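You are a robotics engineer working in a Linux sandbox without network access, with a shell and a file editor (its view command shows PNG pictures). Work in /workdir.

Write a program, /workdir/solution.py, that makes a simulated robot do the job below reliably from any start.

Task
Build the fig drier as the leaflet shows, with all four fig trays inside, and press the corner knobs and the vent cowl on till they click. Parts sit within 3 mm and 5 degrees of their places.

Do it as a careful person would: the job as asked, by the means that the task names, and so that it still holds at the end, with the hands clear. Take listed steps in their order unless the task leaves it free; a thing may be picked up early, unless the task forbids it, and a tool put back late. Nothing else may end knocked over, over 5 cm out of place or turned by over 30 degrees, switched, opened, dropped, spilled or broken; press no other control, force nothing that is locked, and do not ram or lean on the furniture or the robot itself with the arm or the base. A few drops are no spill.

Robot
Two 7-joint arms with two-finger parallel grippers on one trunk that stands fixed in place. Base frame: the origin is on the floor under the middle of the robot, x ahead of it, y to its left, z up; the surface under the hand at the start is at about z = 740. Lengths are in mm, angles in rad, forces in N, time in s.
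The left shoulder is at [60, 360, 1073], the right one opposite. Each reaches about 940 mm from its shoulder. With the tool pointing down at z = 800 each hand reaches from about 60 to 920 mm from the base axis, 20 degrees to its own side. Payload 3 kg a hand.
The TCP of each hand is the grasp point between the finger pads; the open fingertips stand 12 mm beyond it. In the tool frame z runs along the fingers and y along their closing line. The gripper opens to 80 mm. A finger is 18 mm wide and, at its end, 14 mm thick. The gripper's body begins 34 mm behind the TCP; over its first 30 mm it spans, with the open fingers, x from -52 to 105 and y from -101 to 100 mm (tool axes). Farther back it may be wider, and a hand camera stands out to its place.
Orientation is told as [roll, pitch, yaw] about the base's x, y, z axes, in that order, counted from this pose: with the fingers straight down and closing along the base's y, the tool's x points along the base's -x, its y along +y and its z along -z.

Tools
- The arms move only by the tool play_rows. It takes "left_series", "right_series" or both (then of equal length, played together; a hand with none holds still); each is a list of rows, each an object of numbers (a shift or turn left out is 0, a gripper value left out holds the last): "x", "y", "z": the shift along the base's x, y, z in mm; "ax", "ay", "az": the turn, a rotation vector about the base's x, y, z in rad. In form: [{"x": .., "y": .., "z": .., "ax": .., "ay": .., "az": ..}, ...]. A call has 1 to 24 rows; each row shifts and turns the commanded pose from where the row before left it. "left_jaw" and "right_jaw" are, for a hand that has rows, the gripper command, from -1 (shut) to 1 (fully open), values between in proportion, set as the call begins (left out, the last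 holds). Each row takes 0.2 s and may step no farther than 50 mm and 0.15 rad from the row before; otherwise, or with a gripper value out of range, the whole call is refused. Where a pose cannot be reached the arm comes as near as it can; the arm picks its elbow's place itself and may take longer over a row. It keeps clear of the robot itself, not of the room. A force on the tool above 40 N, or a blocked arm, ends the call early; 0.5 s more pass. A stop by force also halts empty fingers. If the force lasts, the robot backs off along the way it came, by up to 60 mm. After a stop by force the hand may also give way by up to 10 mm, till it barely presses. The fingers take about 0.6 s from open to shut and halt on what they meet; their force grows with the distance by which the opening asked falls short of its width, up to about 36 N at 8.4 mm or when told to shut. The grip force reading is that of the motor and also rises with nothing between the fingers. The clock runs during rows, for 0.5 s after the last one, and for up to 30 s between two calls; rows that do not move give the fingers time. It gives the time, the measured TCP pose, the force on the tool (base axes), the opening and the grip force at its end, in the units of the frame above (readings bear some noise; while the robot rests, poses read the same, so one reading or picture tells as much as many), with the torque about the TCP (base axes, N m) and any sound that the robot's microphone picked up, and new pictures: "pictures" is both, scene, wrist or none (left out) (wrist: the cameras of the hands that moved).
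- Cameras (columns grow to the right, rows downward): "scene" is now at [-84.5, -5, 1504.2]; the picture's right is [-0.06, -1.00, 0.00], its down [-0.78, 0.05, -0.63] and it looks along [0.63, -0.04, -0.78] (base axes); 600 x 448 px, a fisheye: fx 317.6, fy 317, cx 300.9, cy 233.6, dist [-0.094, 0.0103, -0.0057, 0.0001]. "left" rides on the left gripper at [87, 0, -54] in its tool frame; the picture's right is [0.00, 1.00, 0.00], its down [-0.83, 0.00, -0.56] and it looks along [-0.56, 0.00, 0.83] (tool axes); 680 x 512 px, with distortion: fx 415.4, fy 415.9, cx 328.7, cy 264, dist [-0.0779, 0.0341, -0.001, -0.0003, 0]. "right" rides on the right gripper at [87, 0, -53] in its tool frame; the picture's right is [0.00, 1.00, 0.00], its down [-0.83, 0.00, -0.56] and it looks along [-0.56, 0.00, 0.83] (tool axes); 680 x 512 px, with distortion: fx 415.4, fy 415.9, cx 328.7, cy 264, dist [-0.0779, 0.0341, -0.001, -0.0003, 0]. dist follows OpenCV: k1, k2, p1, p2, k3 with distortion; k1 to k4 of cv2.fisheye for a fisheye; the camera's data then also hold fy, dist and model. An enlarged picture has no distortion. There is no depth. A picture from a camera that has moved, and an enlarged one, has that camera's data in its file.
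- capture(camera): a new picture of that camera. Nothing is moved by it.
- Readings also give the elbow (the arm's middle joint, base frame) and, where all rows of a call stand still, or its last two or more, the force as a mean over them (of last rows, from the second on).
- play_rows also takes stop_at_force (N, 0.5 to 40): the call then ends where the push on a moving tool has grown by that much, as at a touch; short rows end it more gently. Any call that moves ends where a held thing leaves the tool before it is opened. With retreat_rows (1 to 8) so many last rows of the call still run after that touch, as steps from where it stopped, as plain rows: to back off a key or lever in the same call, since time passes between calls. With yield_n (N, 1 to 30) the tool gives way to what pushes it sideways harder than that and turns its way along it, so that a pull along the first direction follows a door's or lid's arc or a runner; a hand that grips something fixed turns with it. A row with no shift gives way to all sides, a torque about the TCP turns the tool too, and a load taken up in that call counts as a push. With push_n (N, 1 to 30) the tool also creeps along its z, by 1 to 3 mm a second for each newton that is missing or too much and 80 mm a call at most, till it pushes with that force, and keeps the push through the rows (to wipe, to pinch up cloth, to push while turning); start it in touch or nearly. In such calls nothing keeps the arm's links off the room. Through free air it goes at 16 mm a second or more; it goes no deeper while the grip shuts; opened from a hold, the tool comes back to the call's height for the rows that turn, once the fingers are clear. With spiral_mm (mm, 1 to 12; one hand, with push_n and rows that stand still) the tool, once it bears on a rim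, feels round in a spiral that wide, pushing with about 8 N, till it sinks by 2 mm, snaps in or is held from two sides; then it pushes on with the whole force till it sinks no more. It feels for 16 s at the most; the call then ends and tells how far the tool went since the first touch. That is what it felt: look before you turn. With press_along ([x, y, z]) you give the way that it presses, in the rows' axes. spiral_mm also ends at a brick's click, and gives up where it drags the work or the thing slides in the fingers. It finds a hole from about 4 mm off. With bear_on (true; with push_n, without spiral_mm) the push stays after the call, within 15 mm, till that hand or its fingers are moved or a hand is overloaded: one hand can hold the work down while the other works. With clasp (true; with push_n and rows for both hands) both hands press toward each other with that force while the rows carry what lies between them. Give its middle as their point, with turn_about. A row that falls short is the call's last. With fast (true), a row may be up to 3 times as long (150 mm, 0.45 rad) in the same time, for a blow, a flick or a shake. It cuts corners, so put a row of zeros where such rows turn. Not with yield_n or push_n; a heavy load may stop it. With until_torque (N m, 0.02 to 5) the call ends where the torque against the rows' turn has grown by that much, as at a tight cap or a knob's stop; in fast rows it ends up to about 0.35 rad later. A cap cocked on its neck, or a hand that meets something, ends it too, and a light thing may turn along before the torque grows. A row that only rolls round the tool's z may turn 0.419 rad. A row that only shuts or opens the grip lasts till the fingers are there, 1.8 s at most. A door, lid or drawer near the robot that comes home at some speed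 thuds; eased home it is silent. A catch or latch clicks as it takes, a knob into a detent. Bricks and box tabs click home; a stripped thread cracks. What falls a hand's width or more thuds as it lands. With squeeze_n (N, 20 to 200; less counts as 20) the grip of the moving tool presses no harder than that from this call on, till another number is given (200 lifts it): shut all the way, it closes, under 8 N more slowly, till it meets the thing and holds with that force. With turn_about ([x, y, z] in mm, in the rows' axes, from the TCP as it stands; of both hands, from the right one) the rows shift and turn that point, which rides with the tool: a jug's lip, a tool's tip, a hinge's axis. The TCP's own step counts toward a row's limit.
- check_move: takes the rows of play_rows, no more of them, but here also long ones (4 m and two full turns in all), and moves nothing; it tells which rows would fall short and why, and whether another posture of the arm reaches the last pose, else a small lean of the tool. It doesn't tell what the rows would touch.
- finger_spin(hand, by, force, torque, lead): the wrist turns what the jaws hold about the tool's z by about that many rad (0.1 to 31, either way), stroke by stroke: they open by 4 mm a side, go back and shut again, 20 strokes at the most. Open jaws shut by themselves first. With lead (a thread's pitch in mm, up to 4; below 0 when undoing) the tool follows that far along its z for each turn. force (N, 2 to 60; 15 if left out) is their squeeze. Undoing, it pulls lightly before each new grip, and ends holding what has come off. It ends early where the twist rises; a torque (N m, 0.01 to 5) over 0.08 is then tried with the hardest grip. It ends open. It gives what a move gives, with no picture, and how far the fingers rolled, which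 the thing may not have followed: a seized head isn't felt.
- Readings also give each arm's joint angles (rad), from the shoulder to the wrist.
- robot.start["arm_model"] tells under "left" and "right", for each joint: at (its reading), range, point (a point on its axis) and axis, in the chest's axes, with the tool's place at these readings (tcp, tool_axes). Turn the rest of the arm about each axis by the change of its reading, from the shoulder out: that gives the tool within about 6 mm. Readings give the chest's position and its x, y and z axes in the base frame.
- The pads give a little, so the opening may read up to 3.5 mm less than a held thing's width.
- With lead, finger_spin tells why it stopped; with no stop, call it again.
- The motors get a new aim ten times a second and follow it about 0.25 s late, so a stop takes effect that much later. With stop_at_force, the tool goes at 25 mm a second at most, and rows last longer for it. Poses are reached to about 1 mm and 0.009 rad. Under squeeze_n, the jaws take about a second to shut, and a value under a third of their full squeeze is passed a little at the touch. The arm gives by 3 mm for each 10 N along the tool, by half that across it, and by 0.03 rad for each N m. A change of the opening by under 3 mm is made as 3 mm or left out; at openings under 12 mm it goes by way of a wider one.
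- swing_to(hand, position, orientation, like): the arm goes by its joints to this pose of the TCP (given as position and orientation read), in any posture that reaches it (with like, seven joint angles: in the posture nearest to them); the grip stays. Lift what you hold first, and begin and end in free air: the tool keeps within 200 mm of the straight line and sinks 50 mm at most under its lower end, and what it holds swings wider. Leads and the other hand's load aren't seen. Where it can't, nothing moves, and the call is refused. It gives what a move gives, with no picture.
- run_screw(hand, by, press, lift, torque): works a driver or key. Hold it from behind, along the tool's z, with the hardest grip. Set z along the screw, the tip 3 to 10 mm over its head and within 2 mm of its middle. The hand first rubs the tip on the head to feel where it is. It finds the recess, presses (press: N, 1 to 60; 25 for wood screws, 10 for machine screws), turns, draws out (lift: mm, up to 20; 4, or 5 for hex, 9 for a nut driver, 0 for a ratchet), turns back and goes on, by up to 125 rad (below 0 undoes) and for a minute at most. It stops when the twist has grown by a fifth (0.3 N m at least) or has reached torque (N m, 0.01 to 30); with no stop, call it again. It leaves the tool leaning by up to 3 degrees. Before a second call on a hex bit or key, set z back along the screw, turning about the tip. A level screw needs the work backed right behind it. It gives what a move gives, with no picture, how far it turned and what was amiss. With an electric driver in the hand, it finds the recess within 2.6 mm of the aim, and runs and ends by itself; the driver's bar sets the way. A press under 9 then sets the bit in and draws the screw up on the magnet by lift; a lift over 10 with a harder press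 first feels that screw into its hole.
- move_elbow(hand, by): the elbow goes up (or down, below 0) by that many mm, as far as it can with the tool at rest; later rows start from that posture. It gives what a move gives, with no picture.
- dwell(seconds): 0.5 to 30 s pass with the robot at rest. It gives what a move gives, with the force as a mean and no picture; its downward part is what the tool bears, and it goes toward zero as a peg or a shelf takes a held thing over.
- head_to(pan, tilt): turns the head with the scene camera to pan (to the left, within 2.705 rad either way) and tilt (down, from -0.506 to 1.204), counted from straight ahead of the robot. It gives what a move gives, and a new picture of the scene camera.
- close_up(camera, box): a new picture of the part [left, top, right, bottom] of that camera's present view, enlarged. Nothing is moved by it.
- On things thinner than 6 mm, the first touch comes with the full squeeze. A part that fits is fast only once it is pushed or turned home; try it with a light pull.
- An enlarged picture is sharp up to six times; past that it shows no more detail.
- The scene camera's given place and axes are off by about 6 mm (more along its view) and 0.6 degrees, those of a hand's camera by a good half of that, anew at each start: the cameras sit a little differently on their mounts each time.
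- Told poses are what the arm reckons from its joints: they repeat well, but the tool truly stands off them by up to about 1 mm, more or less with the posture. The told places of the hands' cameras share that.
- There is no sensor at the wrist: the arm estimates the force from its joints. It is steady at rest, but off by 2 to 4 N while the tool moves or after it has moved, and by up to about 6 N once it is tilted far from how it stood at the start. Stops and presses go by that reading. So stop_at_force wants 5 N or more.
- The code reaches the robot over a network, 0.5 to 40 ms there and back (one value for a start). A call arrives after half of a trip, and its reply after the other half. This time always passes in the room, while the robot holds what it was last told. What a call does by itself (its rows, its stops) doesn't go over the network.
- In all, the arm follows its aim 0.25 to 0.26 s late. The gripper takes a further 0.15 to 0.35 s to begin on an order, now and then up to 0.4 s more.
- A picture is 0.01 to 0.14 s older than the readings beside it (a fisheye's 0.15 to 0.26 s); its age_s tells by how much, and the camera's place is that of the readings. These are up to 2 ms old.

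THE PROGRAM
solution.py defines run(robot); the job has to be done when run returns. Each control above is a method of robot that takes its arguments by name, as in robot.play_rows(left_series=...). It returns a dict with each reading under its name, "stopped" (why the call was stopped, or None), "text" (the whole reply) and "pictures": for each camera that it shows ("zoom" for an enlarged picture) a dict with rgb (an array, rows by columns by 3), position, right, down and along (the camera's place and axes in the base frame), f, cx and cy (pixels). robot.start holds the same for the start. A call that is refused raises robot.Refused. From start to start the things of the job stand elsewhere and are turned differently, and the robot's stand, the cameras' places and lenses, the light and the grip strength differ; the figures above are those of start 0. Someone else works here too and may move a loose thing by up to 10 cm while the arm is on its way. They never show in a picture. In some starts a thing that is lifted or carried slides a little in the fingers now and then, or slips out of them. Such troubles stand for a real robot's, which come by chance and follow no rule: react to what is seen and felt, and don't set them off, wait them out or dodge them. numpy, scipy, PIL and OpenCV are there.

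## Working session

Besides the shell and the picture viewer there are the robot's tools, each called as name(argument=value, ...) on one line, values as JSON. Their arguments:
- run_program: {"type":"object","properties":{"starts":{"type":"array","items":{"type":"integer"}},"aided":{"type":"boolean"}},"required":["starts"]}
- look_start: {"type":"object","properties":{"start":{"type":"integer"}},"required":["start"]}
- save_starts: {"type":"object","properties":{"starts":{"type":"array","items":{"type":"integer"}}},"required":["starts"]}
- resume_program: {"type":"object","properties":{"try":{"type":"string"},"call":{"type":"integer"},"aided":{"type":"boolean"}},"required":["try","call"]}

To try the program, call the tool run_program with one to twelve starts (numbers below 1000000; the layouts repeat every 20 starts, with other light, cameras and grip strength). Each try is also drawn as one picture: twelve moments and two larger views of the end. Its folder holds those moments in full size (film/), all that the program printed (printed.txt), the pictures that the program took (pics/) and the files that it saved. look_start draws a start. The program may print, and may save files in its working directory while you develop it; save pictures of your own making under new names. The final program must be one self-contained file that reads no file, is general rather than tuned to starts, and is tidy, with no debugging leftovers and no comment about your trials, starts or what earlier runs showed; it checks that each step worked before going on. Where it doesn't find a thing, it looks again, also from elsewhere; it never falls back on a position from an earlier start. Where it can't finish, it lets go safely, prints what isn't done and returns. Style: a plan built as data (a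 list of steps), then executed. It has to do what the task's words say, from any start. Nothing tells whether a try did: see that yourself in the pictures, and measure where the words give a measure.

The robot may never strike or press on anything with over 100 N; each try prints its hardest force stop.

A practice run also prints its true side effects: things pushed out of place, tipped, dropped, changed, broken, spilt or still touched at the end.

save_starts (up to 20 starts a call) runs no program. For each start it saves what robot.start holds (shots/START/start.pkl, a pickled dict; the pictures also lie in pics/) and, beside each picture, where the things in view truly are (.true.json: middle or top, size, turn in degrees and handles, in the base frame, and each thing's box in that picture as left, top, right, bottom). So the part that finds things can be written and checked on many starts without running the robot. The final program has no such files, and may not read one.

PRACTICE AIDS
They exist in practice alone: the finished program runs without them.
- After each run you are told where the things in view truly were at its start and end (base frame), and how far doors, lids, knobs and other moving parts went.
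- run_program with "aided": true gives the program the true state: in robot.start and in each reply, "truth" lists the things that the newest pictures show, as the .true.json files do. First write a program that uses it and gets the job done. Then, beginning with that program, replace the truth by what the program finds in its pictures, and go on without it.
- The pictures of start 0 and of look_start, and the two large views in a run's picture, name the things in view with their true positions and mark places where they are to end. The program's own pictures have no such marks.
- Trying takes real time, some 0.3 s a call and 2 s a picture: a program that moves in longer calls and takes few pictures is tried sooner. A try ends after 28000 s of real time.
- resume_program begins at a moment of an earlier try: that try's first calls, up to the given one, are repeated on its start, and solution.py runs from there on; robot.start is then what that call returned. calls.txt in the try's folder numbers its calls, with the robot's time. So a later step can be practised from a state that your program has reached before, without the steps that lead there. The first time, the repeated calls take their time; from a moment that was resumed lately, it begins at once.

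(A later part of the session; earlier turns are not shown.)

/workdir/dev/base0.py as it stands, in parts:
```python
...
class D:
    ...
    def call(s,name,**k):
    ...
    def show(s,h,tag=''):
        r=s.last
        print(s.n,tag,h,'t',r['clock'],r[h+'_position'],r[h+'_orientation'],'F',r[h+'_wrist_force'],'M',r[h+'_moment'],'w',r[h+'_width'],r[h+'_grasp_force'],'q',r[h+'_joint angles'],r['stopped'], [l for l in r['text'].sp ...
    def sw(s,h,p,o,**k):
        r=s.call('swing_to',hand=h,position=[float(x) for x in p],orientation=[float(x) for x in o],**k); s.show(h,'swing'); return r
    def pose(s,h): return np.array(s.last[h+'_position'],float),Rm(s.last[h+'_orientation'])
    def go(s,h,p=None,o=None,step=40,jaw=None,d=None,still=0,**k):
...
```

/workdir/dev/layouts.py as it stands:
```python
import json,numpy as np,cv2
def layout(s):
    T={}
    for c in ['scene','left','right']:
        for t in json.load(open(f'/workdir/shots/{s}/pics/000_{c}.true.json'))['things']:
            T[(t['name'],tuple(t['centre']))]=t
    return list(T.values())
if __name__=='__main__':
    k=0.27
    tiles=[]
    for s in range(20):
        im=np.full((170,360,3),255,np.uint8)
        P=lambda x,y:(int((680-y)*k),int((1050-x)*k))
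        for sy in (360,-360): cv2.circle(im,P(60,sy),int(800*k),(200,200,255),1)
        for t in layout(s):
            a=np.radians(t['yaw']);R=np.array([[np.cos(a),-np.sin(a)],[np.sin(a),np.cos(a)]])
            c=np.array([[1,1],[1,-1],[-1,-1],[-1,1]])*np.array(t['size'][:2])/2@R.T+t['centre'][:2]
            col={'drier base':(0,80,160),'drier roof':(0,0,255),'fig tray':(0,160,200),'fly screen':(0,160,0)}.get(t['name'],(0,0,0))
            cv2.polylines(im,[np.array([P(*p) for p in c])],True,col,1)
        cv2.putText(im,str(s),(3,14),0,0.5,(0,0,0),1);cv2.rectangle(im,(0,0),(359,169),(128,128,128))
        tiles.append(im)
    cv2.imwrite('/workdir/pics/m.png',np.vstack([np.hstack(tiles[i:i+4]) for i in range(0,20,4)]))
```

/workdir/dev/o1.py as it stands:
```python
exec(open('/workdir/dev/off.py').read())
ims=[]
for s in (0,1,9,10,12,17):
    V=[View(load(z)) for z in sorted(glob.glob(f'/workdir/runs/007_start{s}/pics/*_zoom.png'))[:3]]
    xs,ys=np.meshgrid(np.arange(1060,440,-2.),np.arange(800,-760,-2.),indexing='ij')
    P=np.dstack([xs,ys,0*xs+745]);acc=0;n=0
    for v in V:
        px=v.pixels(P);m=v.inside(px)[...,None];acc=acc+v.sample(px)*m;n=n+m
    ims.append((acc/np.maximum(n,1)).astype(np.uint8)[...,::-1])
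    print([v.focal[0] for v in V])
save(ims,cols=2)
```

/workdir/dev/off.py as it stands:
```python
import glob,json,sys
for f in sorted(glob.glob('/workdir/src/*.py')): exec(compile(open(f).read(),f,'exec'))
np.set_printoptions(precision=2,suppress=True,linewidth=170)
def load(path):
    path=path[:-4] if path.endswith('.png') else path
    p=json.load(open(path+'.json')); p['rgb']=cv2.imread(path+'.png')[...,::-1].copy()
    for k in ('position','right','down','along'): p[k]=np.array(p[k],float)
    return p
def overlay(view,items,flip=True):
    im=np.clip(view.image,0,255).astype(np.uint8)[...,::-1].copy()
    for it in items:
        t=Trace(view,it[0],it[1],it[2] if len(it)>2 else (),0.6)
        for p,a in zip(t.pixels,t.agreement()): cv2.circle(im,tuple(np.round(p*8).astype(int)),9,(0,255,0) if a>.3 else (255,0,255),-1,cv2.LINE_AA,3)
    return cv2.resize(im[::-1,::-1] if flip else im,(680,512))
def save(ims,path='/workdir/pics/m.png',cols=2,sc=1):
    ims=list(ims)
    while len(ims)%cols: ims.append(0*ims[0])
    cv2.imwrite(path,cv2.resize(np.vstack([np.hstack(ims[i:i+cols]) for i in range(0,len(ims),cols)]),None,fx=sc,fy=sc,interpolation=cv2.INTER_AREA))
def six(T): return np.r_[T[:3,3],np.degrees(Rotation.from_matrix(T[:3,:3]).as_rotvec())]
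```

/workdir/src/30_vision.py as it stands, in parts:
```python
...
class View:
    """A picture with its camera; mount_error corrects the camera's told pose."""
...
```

View /workdir/pics/m.png

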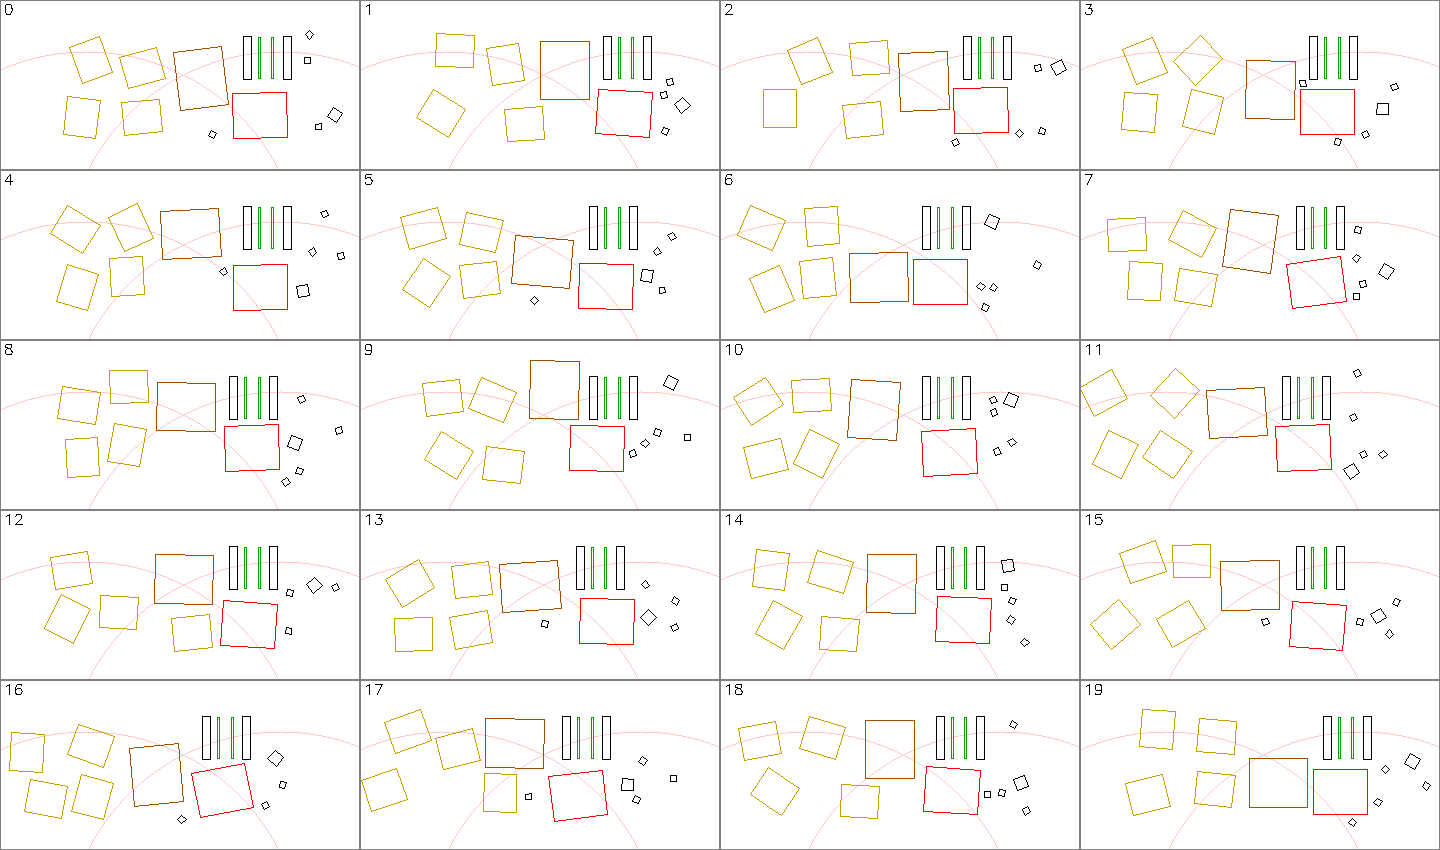

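```bash
cd /workdir && python3 dev/o1.py && cp pics/m.png pics/m2.png && ls runs/003_start0/pics runs/004_start0/pics runs/005_start0/pics runs/006_start0/pics | grep png | tr '\n' ' '; cat runs/007_start0/printed.txt | tail -20 | cut -c1-300; cat runs/007_start0/calls.txt | head -20 | cut -c1-200
```

```text
[np.float64(1175.9), np.float64(1470.6), np.float64(1183.3)]
[np.float64(1180.2), np.float64(1478.8), np.float64(1183.3)]
[np.float64(1182.3), np.float64(1483.8), np.float64(1185.4)]
[np.float64(1182.3), np.float64(1483.8), np.float64(1185.4)]
[np.float64(1180.2), np.float64(1472.2), np.float64(1194.0)]
[np.float64(1188.6), np.float64(1468.9), np.float64(1183.3)]
000_left.png 000_right.png 000_scene.png 003_scene.png 004_zoom.png 005_zoom.png 006_zoom.png 000_left.png 000_right.png 000_scene.png 003_left.png 004_zoom.png 005_zoom.png 006_zoom.png 007_zoom.png 008_zoom.png 009_zoom.png 010_zoom.png 011_zoom.png 012_zoom.png 013_zoom.png 014_zoom.png 015_zoom.png 016_zoom.png 000_left.png 000_right.png 000_scene.png 003_zoom.png 004_zoom.png 007_zoom.png 012_zoom.png 013_zoom.png 016_zoom.png 017_zoom.png 018_zoom.png 022_zoom.png 023_zoom.png 025_zoom.png 026_zoom.png 030_zoom.png 031_zoom.png 035_zoom.png 038_zoom.png 039_zoom.png 000_left.png 000_right.png 000_scene.png 003_left.png 004_zoom.png 007_zoom.png 008_zoom.png 010_zoom.png 012_zoom.png 021_scene.png 025_right.png 027_right.png 028_right.png 031_right.png 034_zoom.png 035_zoom.png 036_zoom.png 25 go right t 29.2 [329.2, -619.2, 1051.3] [0.012, -0.007, 0.002] F [-0.5, 2.8, 2.8] M [-0.32, 0.11, -0.04] w 80.0 0.0 q [-0.752, -0.515, -0.019, 2.635, 0.005, 1.026, -0.773] None []
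26 go left t 32.1 [498.8, 378.1, 1019.9] [0.004, -0.002, 0.004] F [-0.1, 0.1, -0.4] M [0.09, 0.02, -0.03] w 80.0 0.1 q [0.459, -0.297, -0.49, 2.496, -0.18, 0.913, 0.099] None []
27 go left t 34.6 [599.2, 375.6, 924.0] [0.004, -0.002, 0.0] F [-0.4, -0.2, -0.2] M [-0.15, -0.03, 0.07] w 80.0 0.0 q [0.473, 0.209, -0.503, 2.248, 0.148, 0.714, -0.133] None []
28 zoom left [615. 377. 749.] 1.74 times; it has an f, cx and cy of its own
29 zoom left [599.20563195 421.61163197 921.18402914] 3.07 times; it has an f, cx and cy of its own
30 zoom left [599.20636795 329.61236797 920.81603086] 3.08 times; it has an f, cx and cy of its own
31 go left t 37.4 [609.5, 362.2, 922.7] [-0.005, 0.0, 1.196] F [-0.8, -0.8, 0.9] M [-0.04, 0.04, -0.05] w 80.0 0.1 q [0.656, 0.265, -0.665, 2.211, 0.248, 0.73, 1.018] None []
32 zoom left [615. 377. 749.] 1.73 times; it has an f, cx and cy of its own
33 go left t 40.2 [667.6, 377.6, 915.4] [0.002, 0.403, 0.002] F [-0.3, -1.0, 0.6] M [0.14, 0.12, -0.14] w 80.0 0.1 q [0.297, 0.63, -0.4, 1.576, 0.202, 1.389, -0.157] None []
34 zoom left [615. 377. 749.] 1.74 times; it has an f, cx and cy of its own
35 go left t 42.6 [604.1, 387.9, 922.5] [-0.002, 0.004, -0.799] F [0.4, -1.1, 0.1] M [0.21, 0.08, -0.05] w 80.0 0.0 q [0.298, 0.215, -0.351, 2.225, 0.108, 0.721, -0.927] None []
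36 zoom left [615. 377. 749.] 1.73 times; it has an f, cx and cy of its own
37 go left t 44.7 [615.0, 394.1, 922.6] [0.0, -0.004, -1.571] F [-0.5, -0.2, -1.1] M [-0.04, 0.19, -0.03] w 80.0 0.0 q [0.183, 0.234, -0.248, 2.189, 0.091, 0.726, -1.696] None []
38 zoom left [615. 377. 749.] 1.73 times; it has an f, cx and cy of its own
39 go left t 46.9 [602.6, 362.3, 922.2] [0.005, 0.197, -2.297] F [0.0, 0.6, -0.5] M [-0.01, 0.11, 0.06] w 80.0 0.0 q [0.216, 0.161, -0.202, 2.334, -0.225, 0.527, -2.091] None []
40 zoom left [615. 377. 749.] 1.73 times; it has an f, cx and cy of its own
41 go left t 49.1 [630.6, 379.3, 922.7] [-0.004, 0.009, -3.004] F [-0.7, 0.1, -0.3] M [-0.05, -0.05, 0.0] w 80.0 0.1 q [0.024, 0.262, -0.058, 2.14, 0.016, 0.731, -3.047] None []
42 zoom left [615. 377. 749.] 1.73 times; it has an f, cx and cy of its own
43 go left t 52.6 [500.3, 376.8, 1018.9] [0.005, -0.005, -1.497] F [0.0, 0.0, 0.5] M [-0.01, 0.16, -0.06] w 80.0 0.1 q [0.084, -0.258, -0.122, 2.499, -0.035, 0.895, -1.51] None []
44 go left t 55.3 [328.9, 619.2, 1050.0] [-0.003, 0.0, 0.002] F [0.0, -0.5, 0.1] M [0.02, -0.04, -0.05] w 80.0 0.0 q [-0.482, -0.534, -0.274, 2.635, -0.159, 1.031, -0.635] None []
1 2.3 s swing_to
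2 3.8 s swing_to
3 4.9 s head_to
4 5.0 s close_up
5 5.0 s close_up
6 5.0 s close_up
7 7.5 s play_rows
8 9.1 s play_rows
9 9.1 s close_up
10 9.1 s close_up
11 9.2 s close_up
12 11.9 s play_rows
13 11.9 s close_up
14 14.9 s play_rows
15 14.9 s close_up
16 17.2 s play_rows
17 17.3 s close_up
18 19.4 s play_rows
19 19.4 s close_up
20 21.6 s play_rows
```

View /workdir/pics/m2.png

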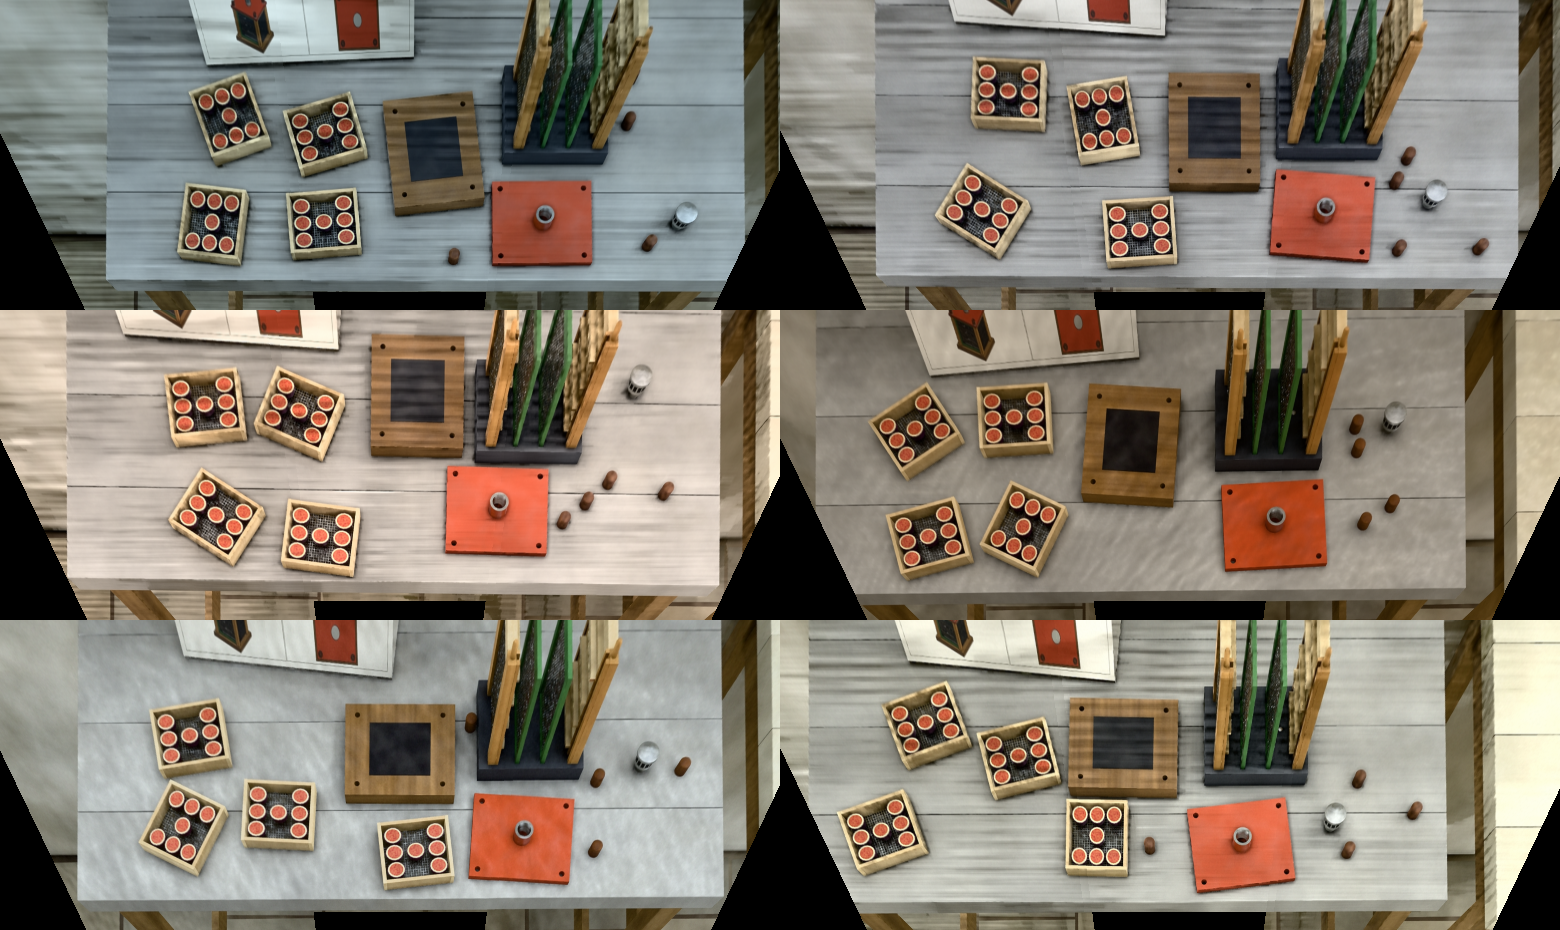

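```bash
cd /workdir && cat > dev/exp.py <<'EOF'
def run(robot):
    d=D(robot)
    d.sw('left',[330,620,1050],[0,0,0])
    d.sw('right',[330,-620,1050],[0,0,0])
    r=d.call('head_to',pan=0.0,tilt=0.8)
    T=r['truth']
    b=[t for t in T if t['name']=='drier base'][0]
    print(b['centre'],b['yaw'])
    c=np.array(b['centre'])
    d.go('left',[c[0]-30,c[1],900],[0,-0.2,0])
    d.go('left',[c[0]-30,c[1],780],[0,-0.2,0])
    d.go('left',d=[0,0,-20],step=4,stop_at_force=6)
    d.go('left',d=[612-c[0],0,0],step=10,push_n=15,press_along=[0,0,-1])
    d.go('left',d=[0,0,100],pictures='both')
    print([ (t['centre'],t['yaw']) for t in d.last['truth'] if t['name']=='drier base'])
    c=d.pose('left')[0]+[30,0,0]
    d.go('left',[c[0],c[1],780],[0,0,0])
    d.go('left',d=[0,0,-20],step=4,stop_at_force=6)
    d.call('play_rows',left_series=[dict(az=0.03)]*7,push_n=15)
    d.go('left',d=[0,0,100],pictures='both')
    print([ (t['centre'],t['yaw']) for t in d.last['truth'] if t['name']=='drier base'])
    print(d.call('check_move',left_series=[dict(x=100),dict(x=200),dict(az=3.0)]))
    print({k:v for k,v in d.last['pictures']['left'].items() if k!='rgb'})
EOF
cat dev/base0.py dev/exp.py > solution.py; sed -i 's/        print(s.n,tag,h/        if tag=="go": print(s.n,tag,h/' solution.py
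python3 - <<'EOF'
import sys; sys.path.insert(0,'/workdir/dev')
from layouts import layout
import numpy as np
for s in range(20):
    L=layout(s)
    b=[t for t in L if t['name']=='drier base'][0]; r=[t for t in L if t['name']=='drier roof'][0]
    f=max(t['centre'][1] for t in L if t['name']=='side frame')
    out=[]
    for t in L:
        if t['name']=='fig tray':
            a=np.radians(t['yaw']); n=np.array([-np.sin(a),np.cos(a)])*57
            out.append([int(np.linalg.norm(np.array(t['centre'][:2])+k*n-[60,360])) for k in (1,-1)])
    print(s,b['centre'][:2],b['yaw'],'roof',r['centre'][:2],'frame',f,[sorted(o) for o in out])
EOF
```

```text
0 [759.0, -65.0] 7.0 roof [623.0, -284.0] frame -236.0 [[541, 644], [549, 566], [718, 815], [749, 790]]
1 [789.0, -79.0] 0.0 roof [630.0, -297.0] frame -236.0 [[557, 653], [524, 618], [758, 809], [745, 859]]
2 [748.0, -75.0] 2.0 roof [641.0, -288.0] frame -236.0 [[535, 636], [590, 609], [755, 862], [742, 788]]
3 [716.0, -26.0] 179.0 roof [634.0, -235.0] frame -186.0 [[593, 595], [570, 599], [742, 811], [753, 784]]
4 [813.0, -26.0] -87.0 roof [616.0, -285.0] frame -236.0 [[600, 633], [537, 577], [760, 828], [724, 817]]
5 [709.0, 5.0] -95.0 roof [618.0, -231.0] frame -186.0 [[542, 650], [540, 615], [712, 825], [722, 834]]
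6 [651.0, 92.0] -89.0 roof [634.0, -135.0] frame -86.0 [[583, 603], [556, 576], [778, 794], [746, 839]]
7 [786.0, 49.0] 172.0 roof [632.0, -196.0] frame -136.0 [[508, 622], [575, 596], [707, 813], [708, 820]]
8 [802.0, -10.0] -91.0 roof [649.0, -253.0] frame -186.0 [[617, 625], [555, 558], [776, 887], [692, 804]]
9 [865.0, -41.0] -1.0 roof [648.0, -199.0] frame -186.0 [[512, 622], [515, 612], [729, 842], [719, 832]]
10 [791.0, 110.0] -4.0 roof [634.0, -170.0] frame -86.0 [[550, 593], [514, 628], [727, 841], [730, 838]]
11 [779.0, 99.0] -87.0 roof [650.0, -148.0] frame -86.0 [[518, 613], [558, 638], [757, 831], [772, 883]]
12 [792.0, -1.0] -91.0 roof [625.0, -243.0] frame -186.0 [[566, 679], [560, 623], [620, 705], [710, 823]]
13 [767.0, 49.0] -86.0 roof [636.0, -235.0] frame -136.0 [[499, 606], [487, 598], [680, 791], [677, 784]]
14 [777.0, 44.0] 179.0 roof [642.0, -221.0] frame -136.0 [[487, 600], [537, 610], [708, 820], [764, 797]]
15 [771.0, 49.0] -89.0 roof [621.0, -200.0] frame -136.0 [[524, 616], [544, 650], [750, 863], [745, 856]]
16 [698.0, 100.0] -175.0 roof [640.0, -144.0] frame -86.0 [[546, 571], [517, 620], [692, 800], [737, 775]]
17 [814.0, 107.0] -91.0 roof [621.0, -128.0] frame -86.0 [[590, 625], [569, 683], [680, 788], [756, 868]]
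18 [793.0, 50.0] 180.0 roof [640.0, -178.0] frame -136.0 [[520, 629], [549, 629], [721, 832], [726, 840]]
19 [669.0, -55.0] -90.0 roof [634.0, -285.0] frame -236.0 [[555, 667], [512, 625], [746, 859], [804, 816]]
```

run_program(starts=[10], aided=true)

```text
start 10: the program ran to its end; ended at 24 s after 13 calls; force stops 1, the hardest at 40 N; side effects: none; picture: runs/008_start10/film.png
truly, at the start (base frame, mm): drier base middle [791.0, 110.0, 749.0], turned -4.0 degrees; side frame middle [835.0, -86.0, 835.0], turned 90.0 degrees; side frame middle [835.0, -234.0, 835.0], turned -90.0 degrees; fly screen middle [835.0, -130.0, 815.0], turned 0.0 degrees; fly screen middle [835.0, -180.0, 815.0], turned 0.0 degrees; fig tray middle [628.0, 323.0, 749.0], turned -26.0 degrees; fig tray middle [611.0, 510.0, 749.0], turned 104.0 degrees; fig tray middle [844.0, 341.0, 749.0], turned -87.0 degrees; fig tray middle [824.0, 537.0, 749.0], turned -57.0 degrees; drier roof middle [634.0, -170.0, 752.0], turned -87.0 degrees; corner knob middle [637.0, -347.0, 750.0], turned -68.0 degrees; corner knob middle [828.0, -332.0, 750.0], turned 22.0 degrees; corner knob middle [781.0, -335.0, 750.0], turned -162.0 degrees; corner knob middle [671.0, -401.0, 750.0], turned -142.0 degrees; vent cowl middle [828.0, -399.0, 758.0], turned -22.0 degrees
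truly, at the end (base frame, mm): drier base middle [585.0, 89.0, 749.0], turned 2.0 degrees; side frame middle [835.0, -86.0, 835.0], turned 90.0 degrees; side frame middle [835.0, -234.0, 835.0], turned -90.0 degrees; fly screen middle [835.0, -130.0, 815.0], turned 0.0 degrees; fly screen middle [835.0, -180.0, 815.0], turned 0.0 degrees; fig tray middle [628.0, 323.0, 749.0], turned -26.0 degrees; fig tray middle [611.0, 510.0, 749.0], turned 104.0 degrees; fig tray middle [844.0, 341.0, 749.0], turned -87.0 degrees; fig tray middle [824.0, 537.0, 749.0], turned -57.0 degrees; drier roof middle [634.0, -170.0, 752.0], turned -87.0 degrees; corner knob middle [637.0, -347.0, 750.0], turned -68.0 degrees; corner knob middle [671.0, -401.0, 750.0], turned -142.0 degrees; vent cowl middle [828.0, -399.0, 758.0], turned -22.0 degrees
the last pose from here)', 'truth': [{'name': 'drier base', 'centre': [585.0, 89.0, 749.0], 'size': [216.0, 180.0, 18.0], 'yaw': 2.0, 'tilt': 0, 'foot_top_z': [740.0, 758.0]}, {'name': 'side frame', 'centre': [835.0, -86.0, 835.0], 'size': [29.0, 160.0, 174.0], 'yaw': 90.0, 'tilt': 0, 'foot_top_z': [748.0, 922.0]}, {'name': 'side frame', 'centre': [835.0, -234.0, 835.0], 'size': [29.0, 160.0, 174.0], 'yaw': -90.0, 'tilt': 0, 'foot_top_z': [748.0, 922.0]}, {'name': 'fly screen', 'centre': [835.0, -130.0, 815.0], 'size': [154.0, 8.0, 140.0], 'yaw': 0.0, 'tilt': 0, 'foot_top_z': [745.0, 885.0]}, {'name': 'fly screen', 'centre': [835.0, -180.0, 815.0], 'size': [154.0, 8.0, 140.0], 'yaw': 0.0, 'tilt': 0, 'foot_top_z': [745.0, 885.0]}, {'name': 'fig tray', 'centre': [628.0, 323.0, 749.0], 'size': [140.0, 121.0, 18.0], 'yaw': -26.0, 'tilt': 0, 'foot_top_z': [740.0, 758.0]}, {'name': 'fig tray', 'centre': [611.0, 510.0, 749.0], 'size': [140.0, 121.0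, 18.0], 'yaw': 104.0, 'tilt': 0, 'foot_top_z': [740.0, 758.0]}, {'name': 'fig tray', 'centre': [844.0, 341.0, 749.0], 'size': [140.0, 121.0, 18.0], 'yaw': -87.0, 'tilt': 0, 'foot_top_z': [740.0, 758.0]}, {'name': 'fig tray', 'centre': [824.0, 537.0, 749.0], 'size': [140.0, 121.0, 18.0], 'yaw': -57.0, 'tilt': 0, 'foot_top_z': [740.0, 758.0]}, {'name': 'drier roof', 'centre': [634.0, -170.0, 752.0], 'size': [200.0, 166.0, 24.0], 'yaw': -87.0, 'tilt': 0, 'foot_top_z': [740.0, 764.0]}, {'name': 'corner knob', 'centre': [637.0, -347.0, 750.0], 'size': [22.0, 22.0, 20.0], 'yaw': -68.0, 'tilt': 0, 'foot_top_z': [740.0, 760.0]}, {'name': 'corner knob', 'centre': [828.0, -332.0, 750.0], 'size': [22.0, 22.0, 20.0], 'yaw': 22.0, 'tilt': 0, 'foot_top_z': [740.0, 760.0]}, {'name': 'corner knob', 'centre': [781.0, -335.0, 750.0], 'size': [22.0, 22.0, 20.0], 'yaw': -162.0, 'tilt': 0, 'foot_top_z': [740.0, 760.0]}, {'name': 'corner knob', 'centre': [671.0, -401.0, 750.0], 'size': [22.0, 22.0, 20.0], 'yaw': -142.0, 'tilt': 0, 'foot_top_z': [740.0, 760.0]}, {'name': 'vent cowl', 'centre': [828.0, -399.0, 758.0], 'size': [42.0, 42.0, 36.0], 'yaw': -22.0, 'tilt': 0, 'foot_top_z': [740.0, 776.0]}], 'pictures': {}}
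{'position': array([528.1, 105.5, 923.5]), 'right': array([-3.070e-02,  9.995e-01,  4.000e-04]), 'down': array([0.8279, 0.0252, 0.5604]), 'along': array([ 0.5601,  0.0176, -0.8283]), 'f': 415.4, 'cx': 328.7, 'cy': 264.0, 'fy': 415.9, 'dist': array([-0.0779,  0.0341, -0.001 , -0.0003,  0.    ]), 'model': 'radial', 'age_s': 0.069}
```

```bash
cd /workdir && cut -c1-420 runs/008_start10/printed.txt
```

```text
[791.0, 110.0, 749.0] -4.0
4 go left t 10.2 [760.0, 111.7, 901.3] [0.005, -0.204, -0.002] F [-1.3, -0.5, -1.6] M [0.17, -0.16, 0.06] w 80.0 0.0 q [0.372, 0.695, -0.024, 1.548, -0.091, 0.709, 0.417] None []
5 go left t 12.3 [760.9, 108.9, 779.5] [-0.003, -0.201, 0.0] F [-2.3, 1.5, 0.1] M [0.12, -0.04, -0.01] w 80.0 0.0 q [0.372, 0.925, -0.026, 1.487, -0.091, 0.543, 0.431] None []
6 go left t 13.7 [761.1, 108.8, 771.5] [-0.002, -0.199, 0.0] F [-0.1, -0.5, -1.0] M [0.15, 0.18, 0.19] w 80.0 0.1 q [0.374, 0.942, -0.028, 1.478, -0.091, 0.536, 0.435] stopped in row 4 (left hand): the force on the tool changed by as much as was asked; the commanded pose now lies on the row's line, as far along as the tool got []
7 go left t 17.9 [585.9, 107.8, 771.6] [0.0, -0.209, -0.002] F [1.4, 0.6, 16.3] M [0.36, 0.05, -0.2] w 80.0 0.1 q [0.574, 0.599, -0.124, 2.183, -0.143, 0.178, 0.614] None []
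8 go left t 19.0 [583.0, 109.7, 862.4] [0.0, -0.201, -0.002] F [0.1, 0.4, 0.3] M [0.16, -0.05, -0.06] w 80.0 0.0 q [0.564, 0.367, -0.113, 2.241, -0.136, 0.36, 0.585] None []
[([585.0, 89.0, 749.0], 2.0)]
9 go left t 20.3 [613.1, 109.6, 780.0] [-0.004, 0.004, 0.002] F [0.2, 0.7, -1.1] M [0.1, 0.05, 0.01] w 80.0 0.0 q [0.422, 0.639, 0.003, 1.974, 0.005, 0.531, 0.422] None []
10 go left t 21.8 [612.7, 108.9, 770.0] [-0.002, 0.002, 0.002] F [0.9, 2.2, -0.1] M [0.09, 0.1, 0.17] w 80.0 0.0 q [0.424, 0.661, 0.002, 1.967, 0.003, 0.513, 0.426] stopped in row 4 (left hand): the force on the tool changed by as much as was asked; the commanded pose now lies on the row's line, as far along as the tool got []
12 go left t 23.9 [613.8, 108.4, 869.3] [0.0, 0.0, 0.031] F [0.5, -0.7, -0.3] M [0.19, 0.13, 0.08] w 80.0 0.2 q [0.433, 0.454, -0.007, 2.0, 0.005, 0.688, 0.454] None []
[([585.0, 89.0, 749.0], 2.0)]
{'stopped': None, 'text': 'left hand would fall short: row 2, 3 (row 2: the arm is stretched; short by 87.0 mm and 0.0 rad; no clear posture reaches the last pose from here)', 'left hand would fall short': 'row 2, 3 (row 2: the arm is stretched; short by 87.0 mm and 0.0 rad; no clear posture reaches the last pose from here)', 'truth': [{'name': 'drier base', 'centre': [585.0, 89.0, 749.0], 'size': [216.0, 180.0, 18.0
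{'position': array([528.1, 105.5, 923.5]), 'right': array([-3.070e-02,  9.995e-01,  4.000e-04]), 'down': array([0.8279, 0.0252, 0.5604]), 'along': array([ 0.5601,  0.0176, -0.8283]), 'f': 415.4, 'cx': 328.7, 'cy': 264.0, 'fy': 415.9, 'dist': array([-0.0779,  0.0341, -0.001 , -0.0003,  0.    ]), 'model': 'radial', 'age_s': 0.069}
```

View /workdir/runs/008_start10/film.png

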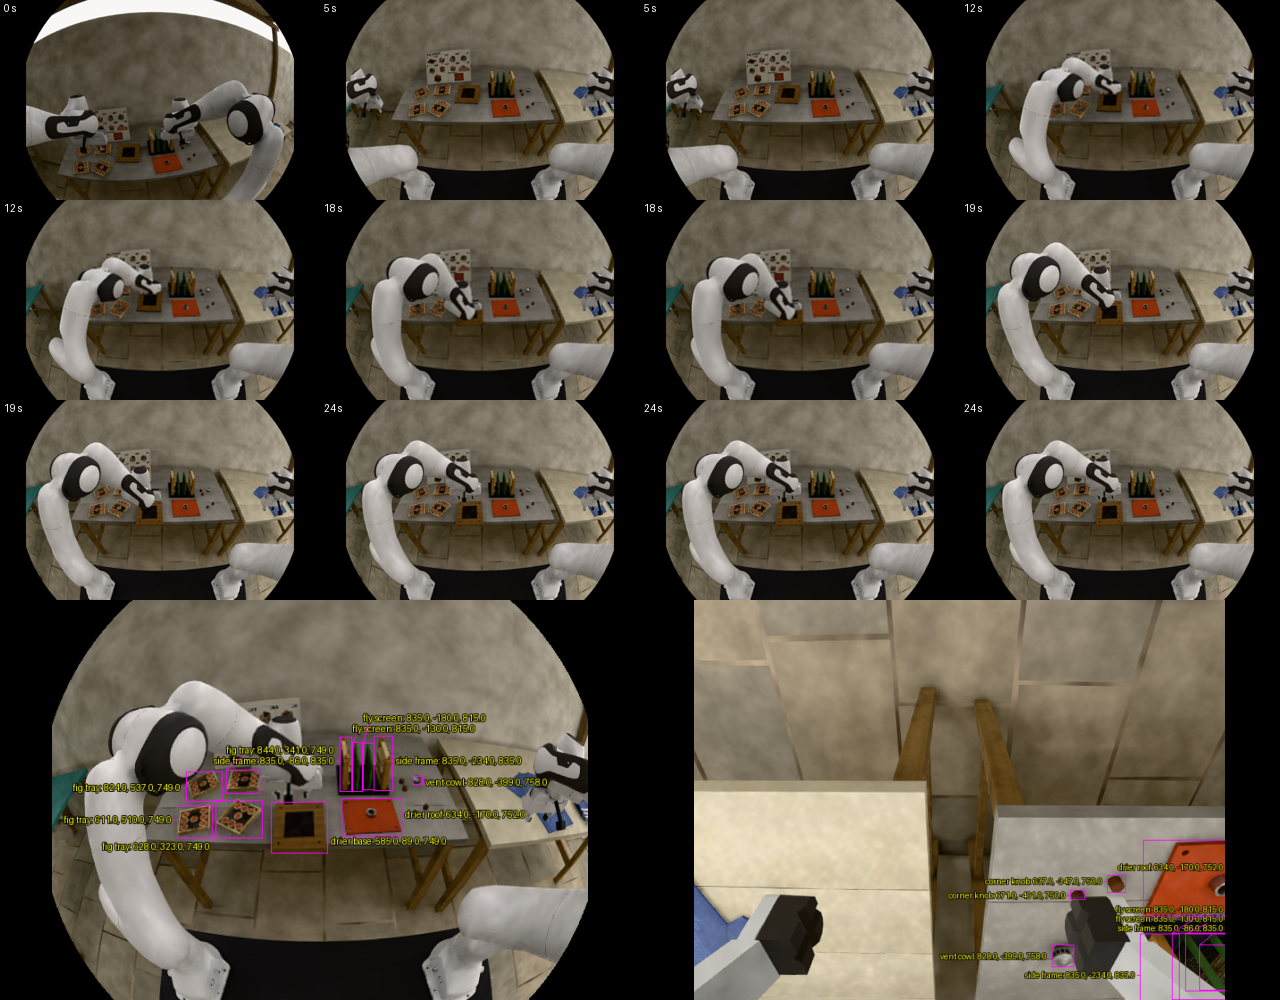

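```bash
cd /workdir && ls runs/008_start10/film runs/008_start10/pics; cat runs/008_start10/calls.txt; python3 - <<'EOF'
import cv2,glob,numpy as np
fs=sorted(glob.glob('/workdir/runs/008_start10/film/*.png'))
ims=[cv2.resize(cv2.imread(f)[150:310,200:400],None,fx=2.4,fy=2.4,interpolation=cv2.INTER_CUBIC) for f in [fs[i] for i in (2,3,4,5,7,9)]]
cv2.imwrite('/workdir/pics/m.png',np.vstack([np.hstack(ims[:3]),np.hstack(ims[3:])]))
EOF
```

```text
runs/008_start10/film:
00_0s.png
01_5s.png
02_5s.png
03_12s.png
04_12s.png
05_18s.png
06_18s.png
07_19s.png
08_19s.png
09_24s.png
10_24s.png
11_24s.png

runs/008_start10/pics:
000_left.json
000_left.png
000_right.json
000_right.png
000_scene.json
000_scene.png
003_scene.json
003_scene.png
010_left.json
010_left.png
010_scene.json
010_scene.png
014_left.json
014_left.png
014_scene.json
014_scene.png
1 1.9 s swing_to
2 4.0 s swing_to
3 5.3 s head_to
4 10.2 s play_rows
5 12.3 s play_rows
6 13.7 s play_rows
7 17.9 s play_rows
8 19.0 s play_rows
9 20.3 s play_rows
10 21.8 s play_rows
11 22.8 s play_rows
12 23.9 s play_rows
13 24.0 s check_move
```

View /workdir/pics/m.png

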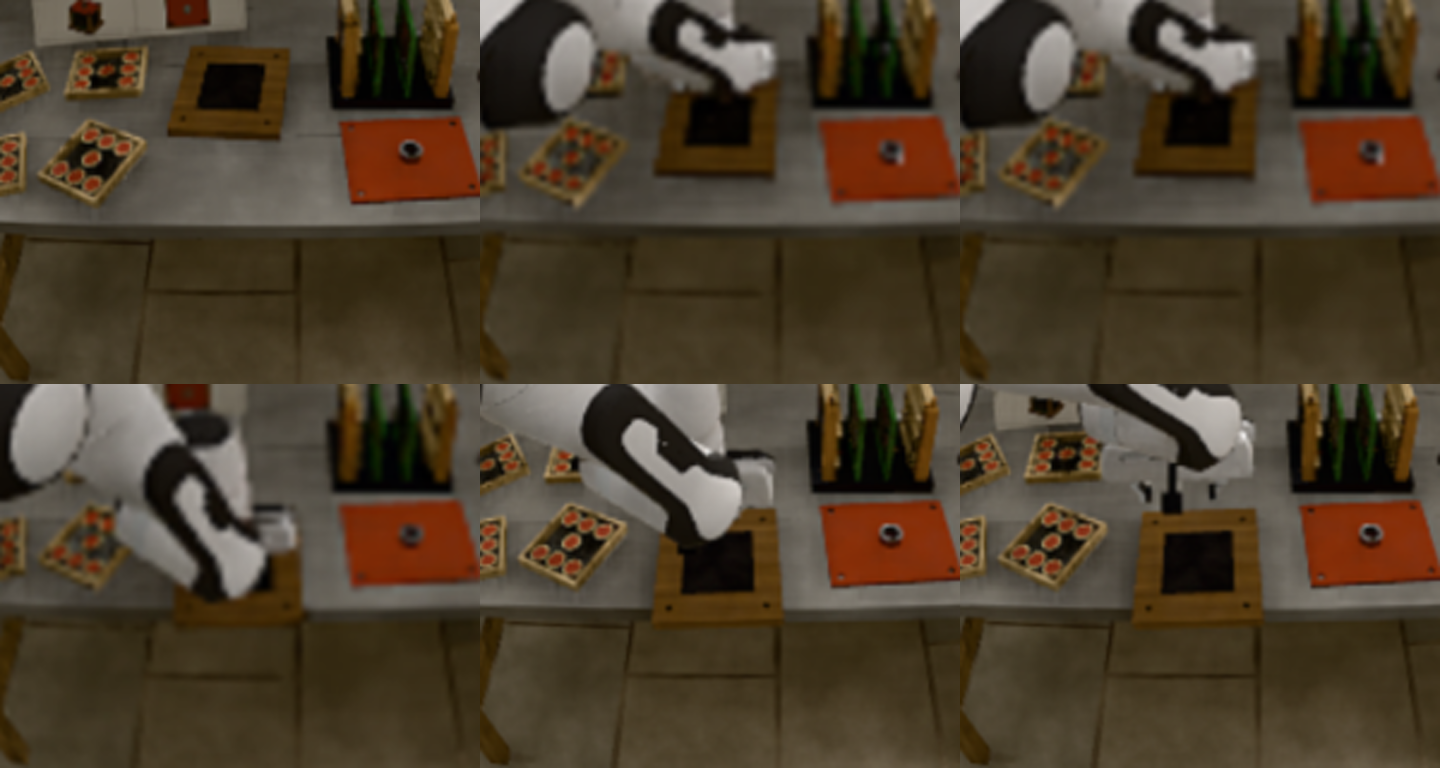

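```bash
cd /workdir
cat > dev/o3.py <<'EOF'
exec(open('/workdir/dev/off.py').read())
def tones(v):
    L=np.log(v.image+6);f=np.dstack([L[...,0]-L[...,1],L[...,1]-L[...,2],L[...,1]])
    s=f[::4,::4].reshape(-1,3);g=np.zeros(3)
    for w in (.35,.15,.1):
        m=(np.abs(s[:,:2]-g[:2])<w).all(1)&(s[:,2]>np.log(55));g=np.median(s[m],0)
    return (f-g).astype('f'),g
ims=[]
for s in (0,9,10,12):
    V=[View(load(z)) for z in sorted(glob.glob(f'/workdir/runs/007_start{s}/pics/*_zoom.png'))[:3]]
    print([tones(v)[1] for v in V])
    v=V[2];f,g=tones(v)
    row=[v.image[...,::-1].astype(np.uint8)]+[cv2.applyColorMap(np.clip(128+f[...,k]*sc,0,255).astype(np.uint8),cv2.COLORMAP_TURBO) for k,sc in ((0,160),(1,160),(2,100))]
    ims+=[r[60:480] for r in row]
save(ims,cols=4,sc=.65)
EOF
python3 dev/o3.py
```

```text
[array([-0.08,  0.  ,  5.  ], dtype=float32), array([-0.1 , -0.03,  4.98], dtype=float32), array([-0.09, -0.03,  5.11], dtype=float32)]
[array([0.07, 0.09, 5.26], dtype=float32), array([0.06, 0.07, 5.21], dtype=float32), array([0.06, 0.07, 5.35], dtype=float32)]
[array([0.06, 0.11, 4.92], dtype=float32), array([0.05, 0.09, 4.94], dtype=float32), array([0.06, 0.1 , 5.05], dtype=float32)]
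[array([-0.02,  0.03,  5.19], dtype=float32), array([-0.02,  0.02,  5.16], dtype=float32), array([-0.02,  0.02,  5.27], dtype=float32)]
```

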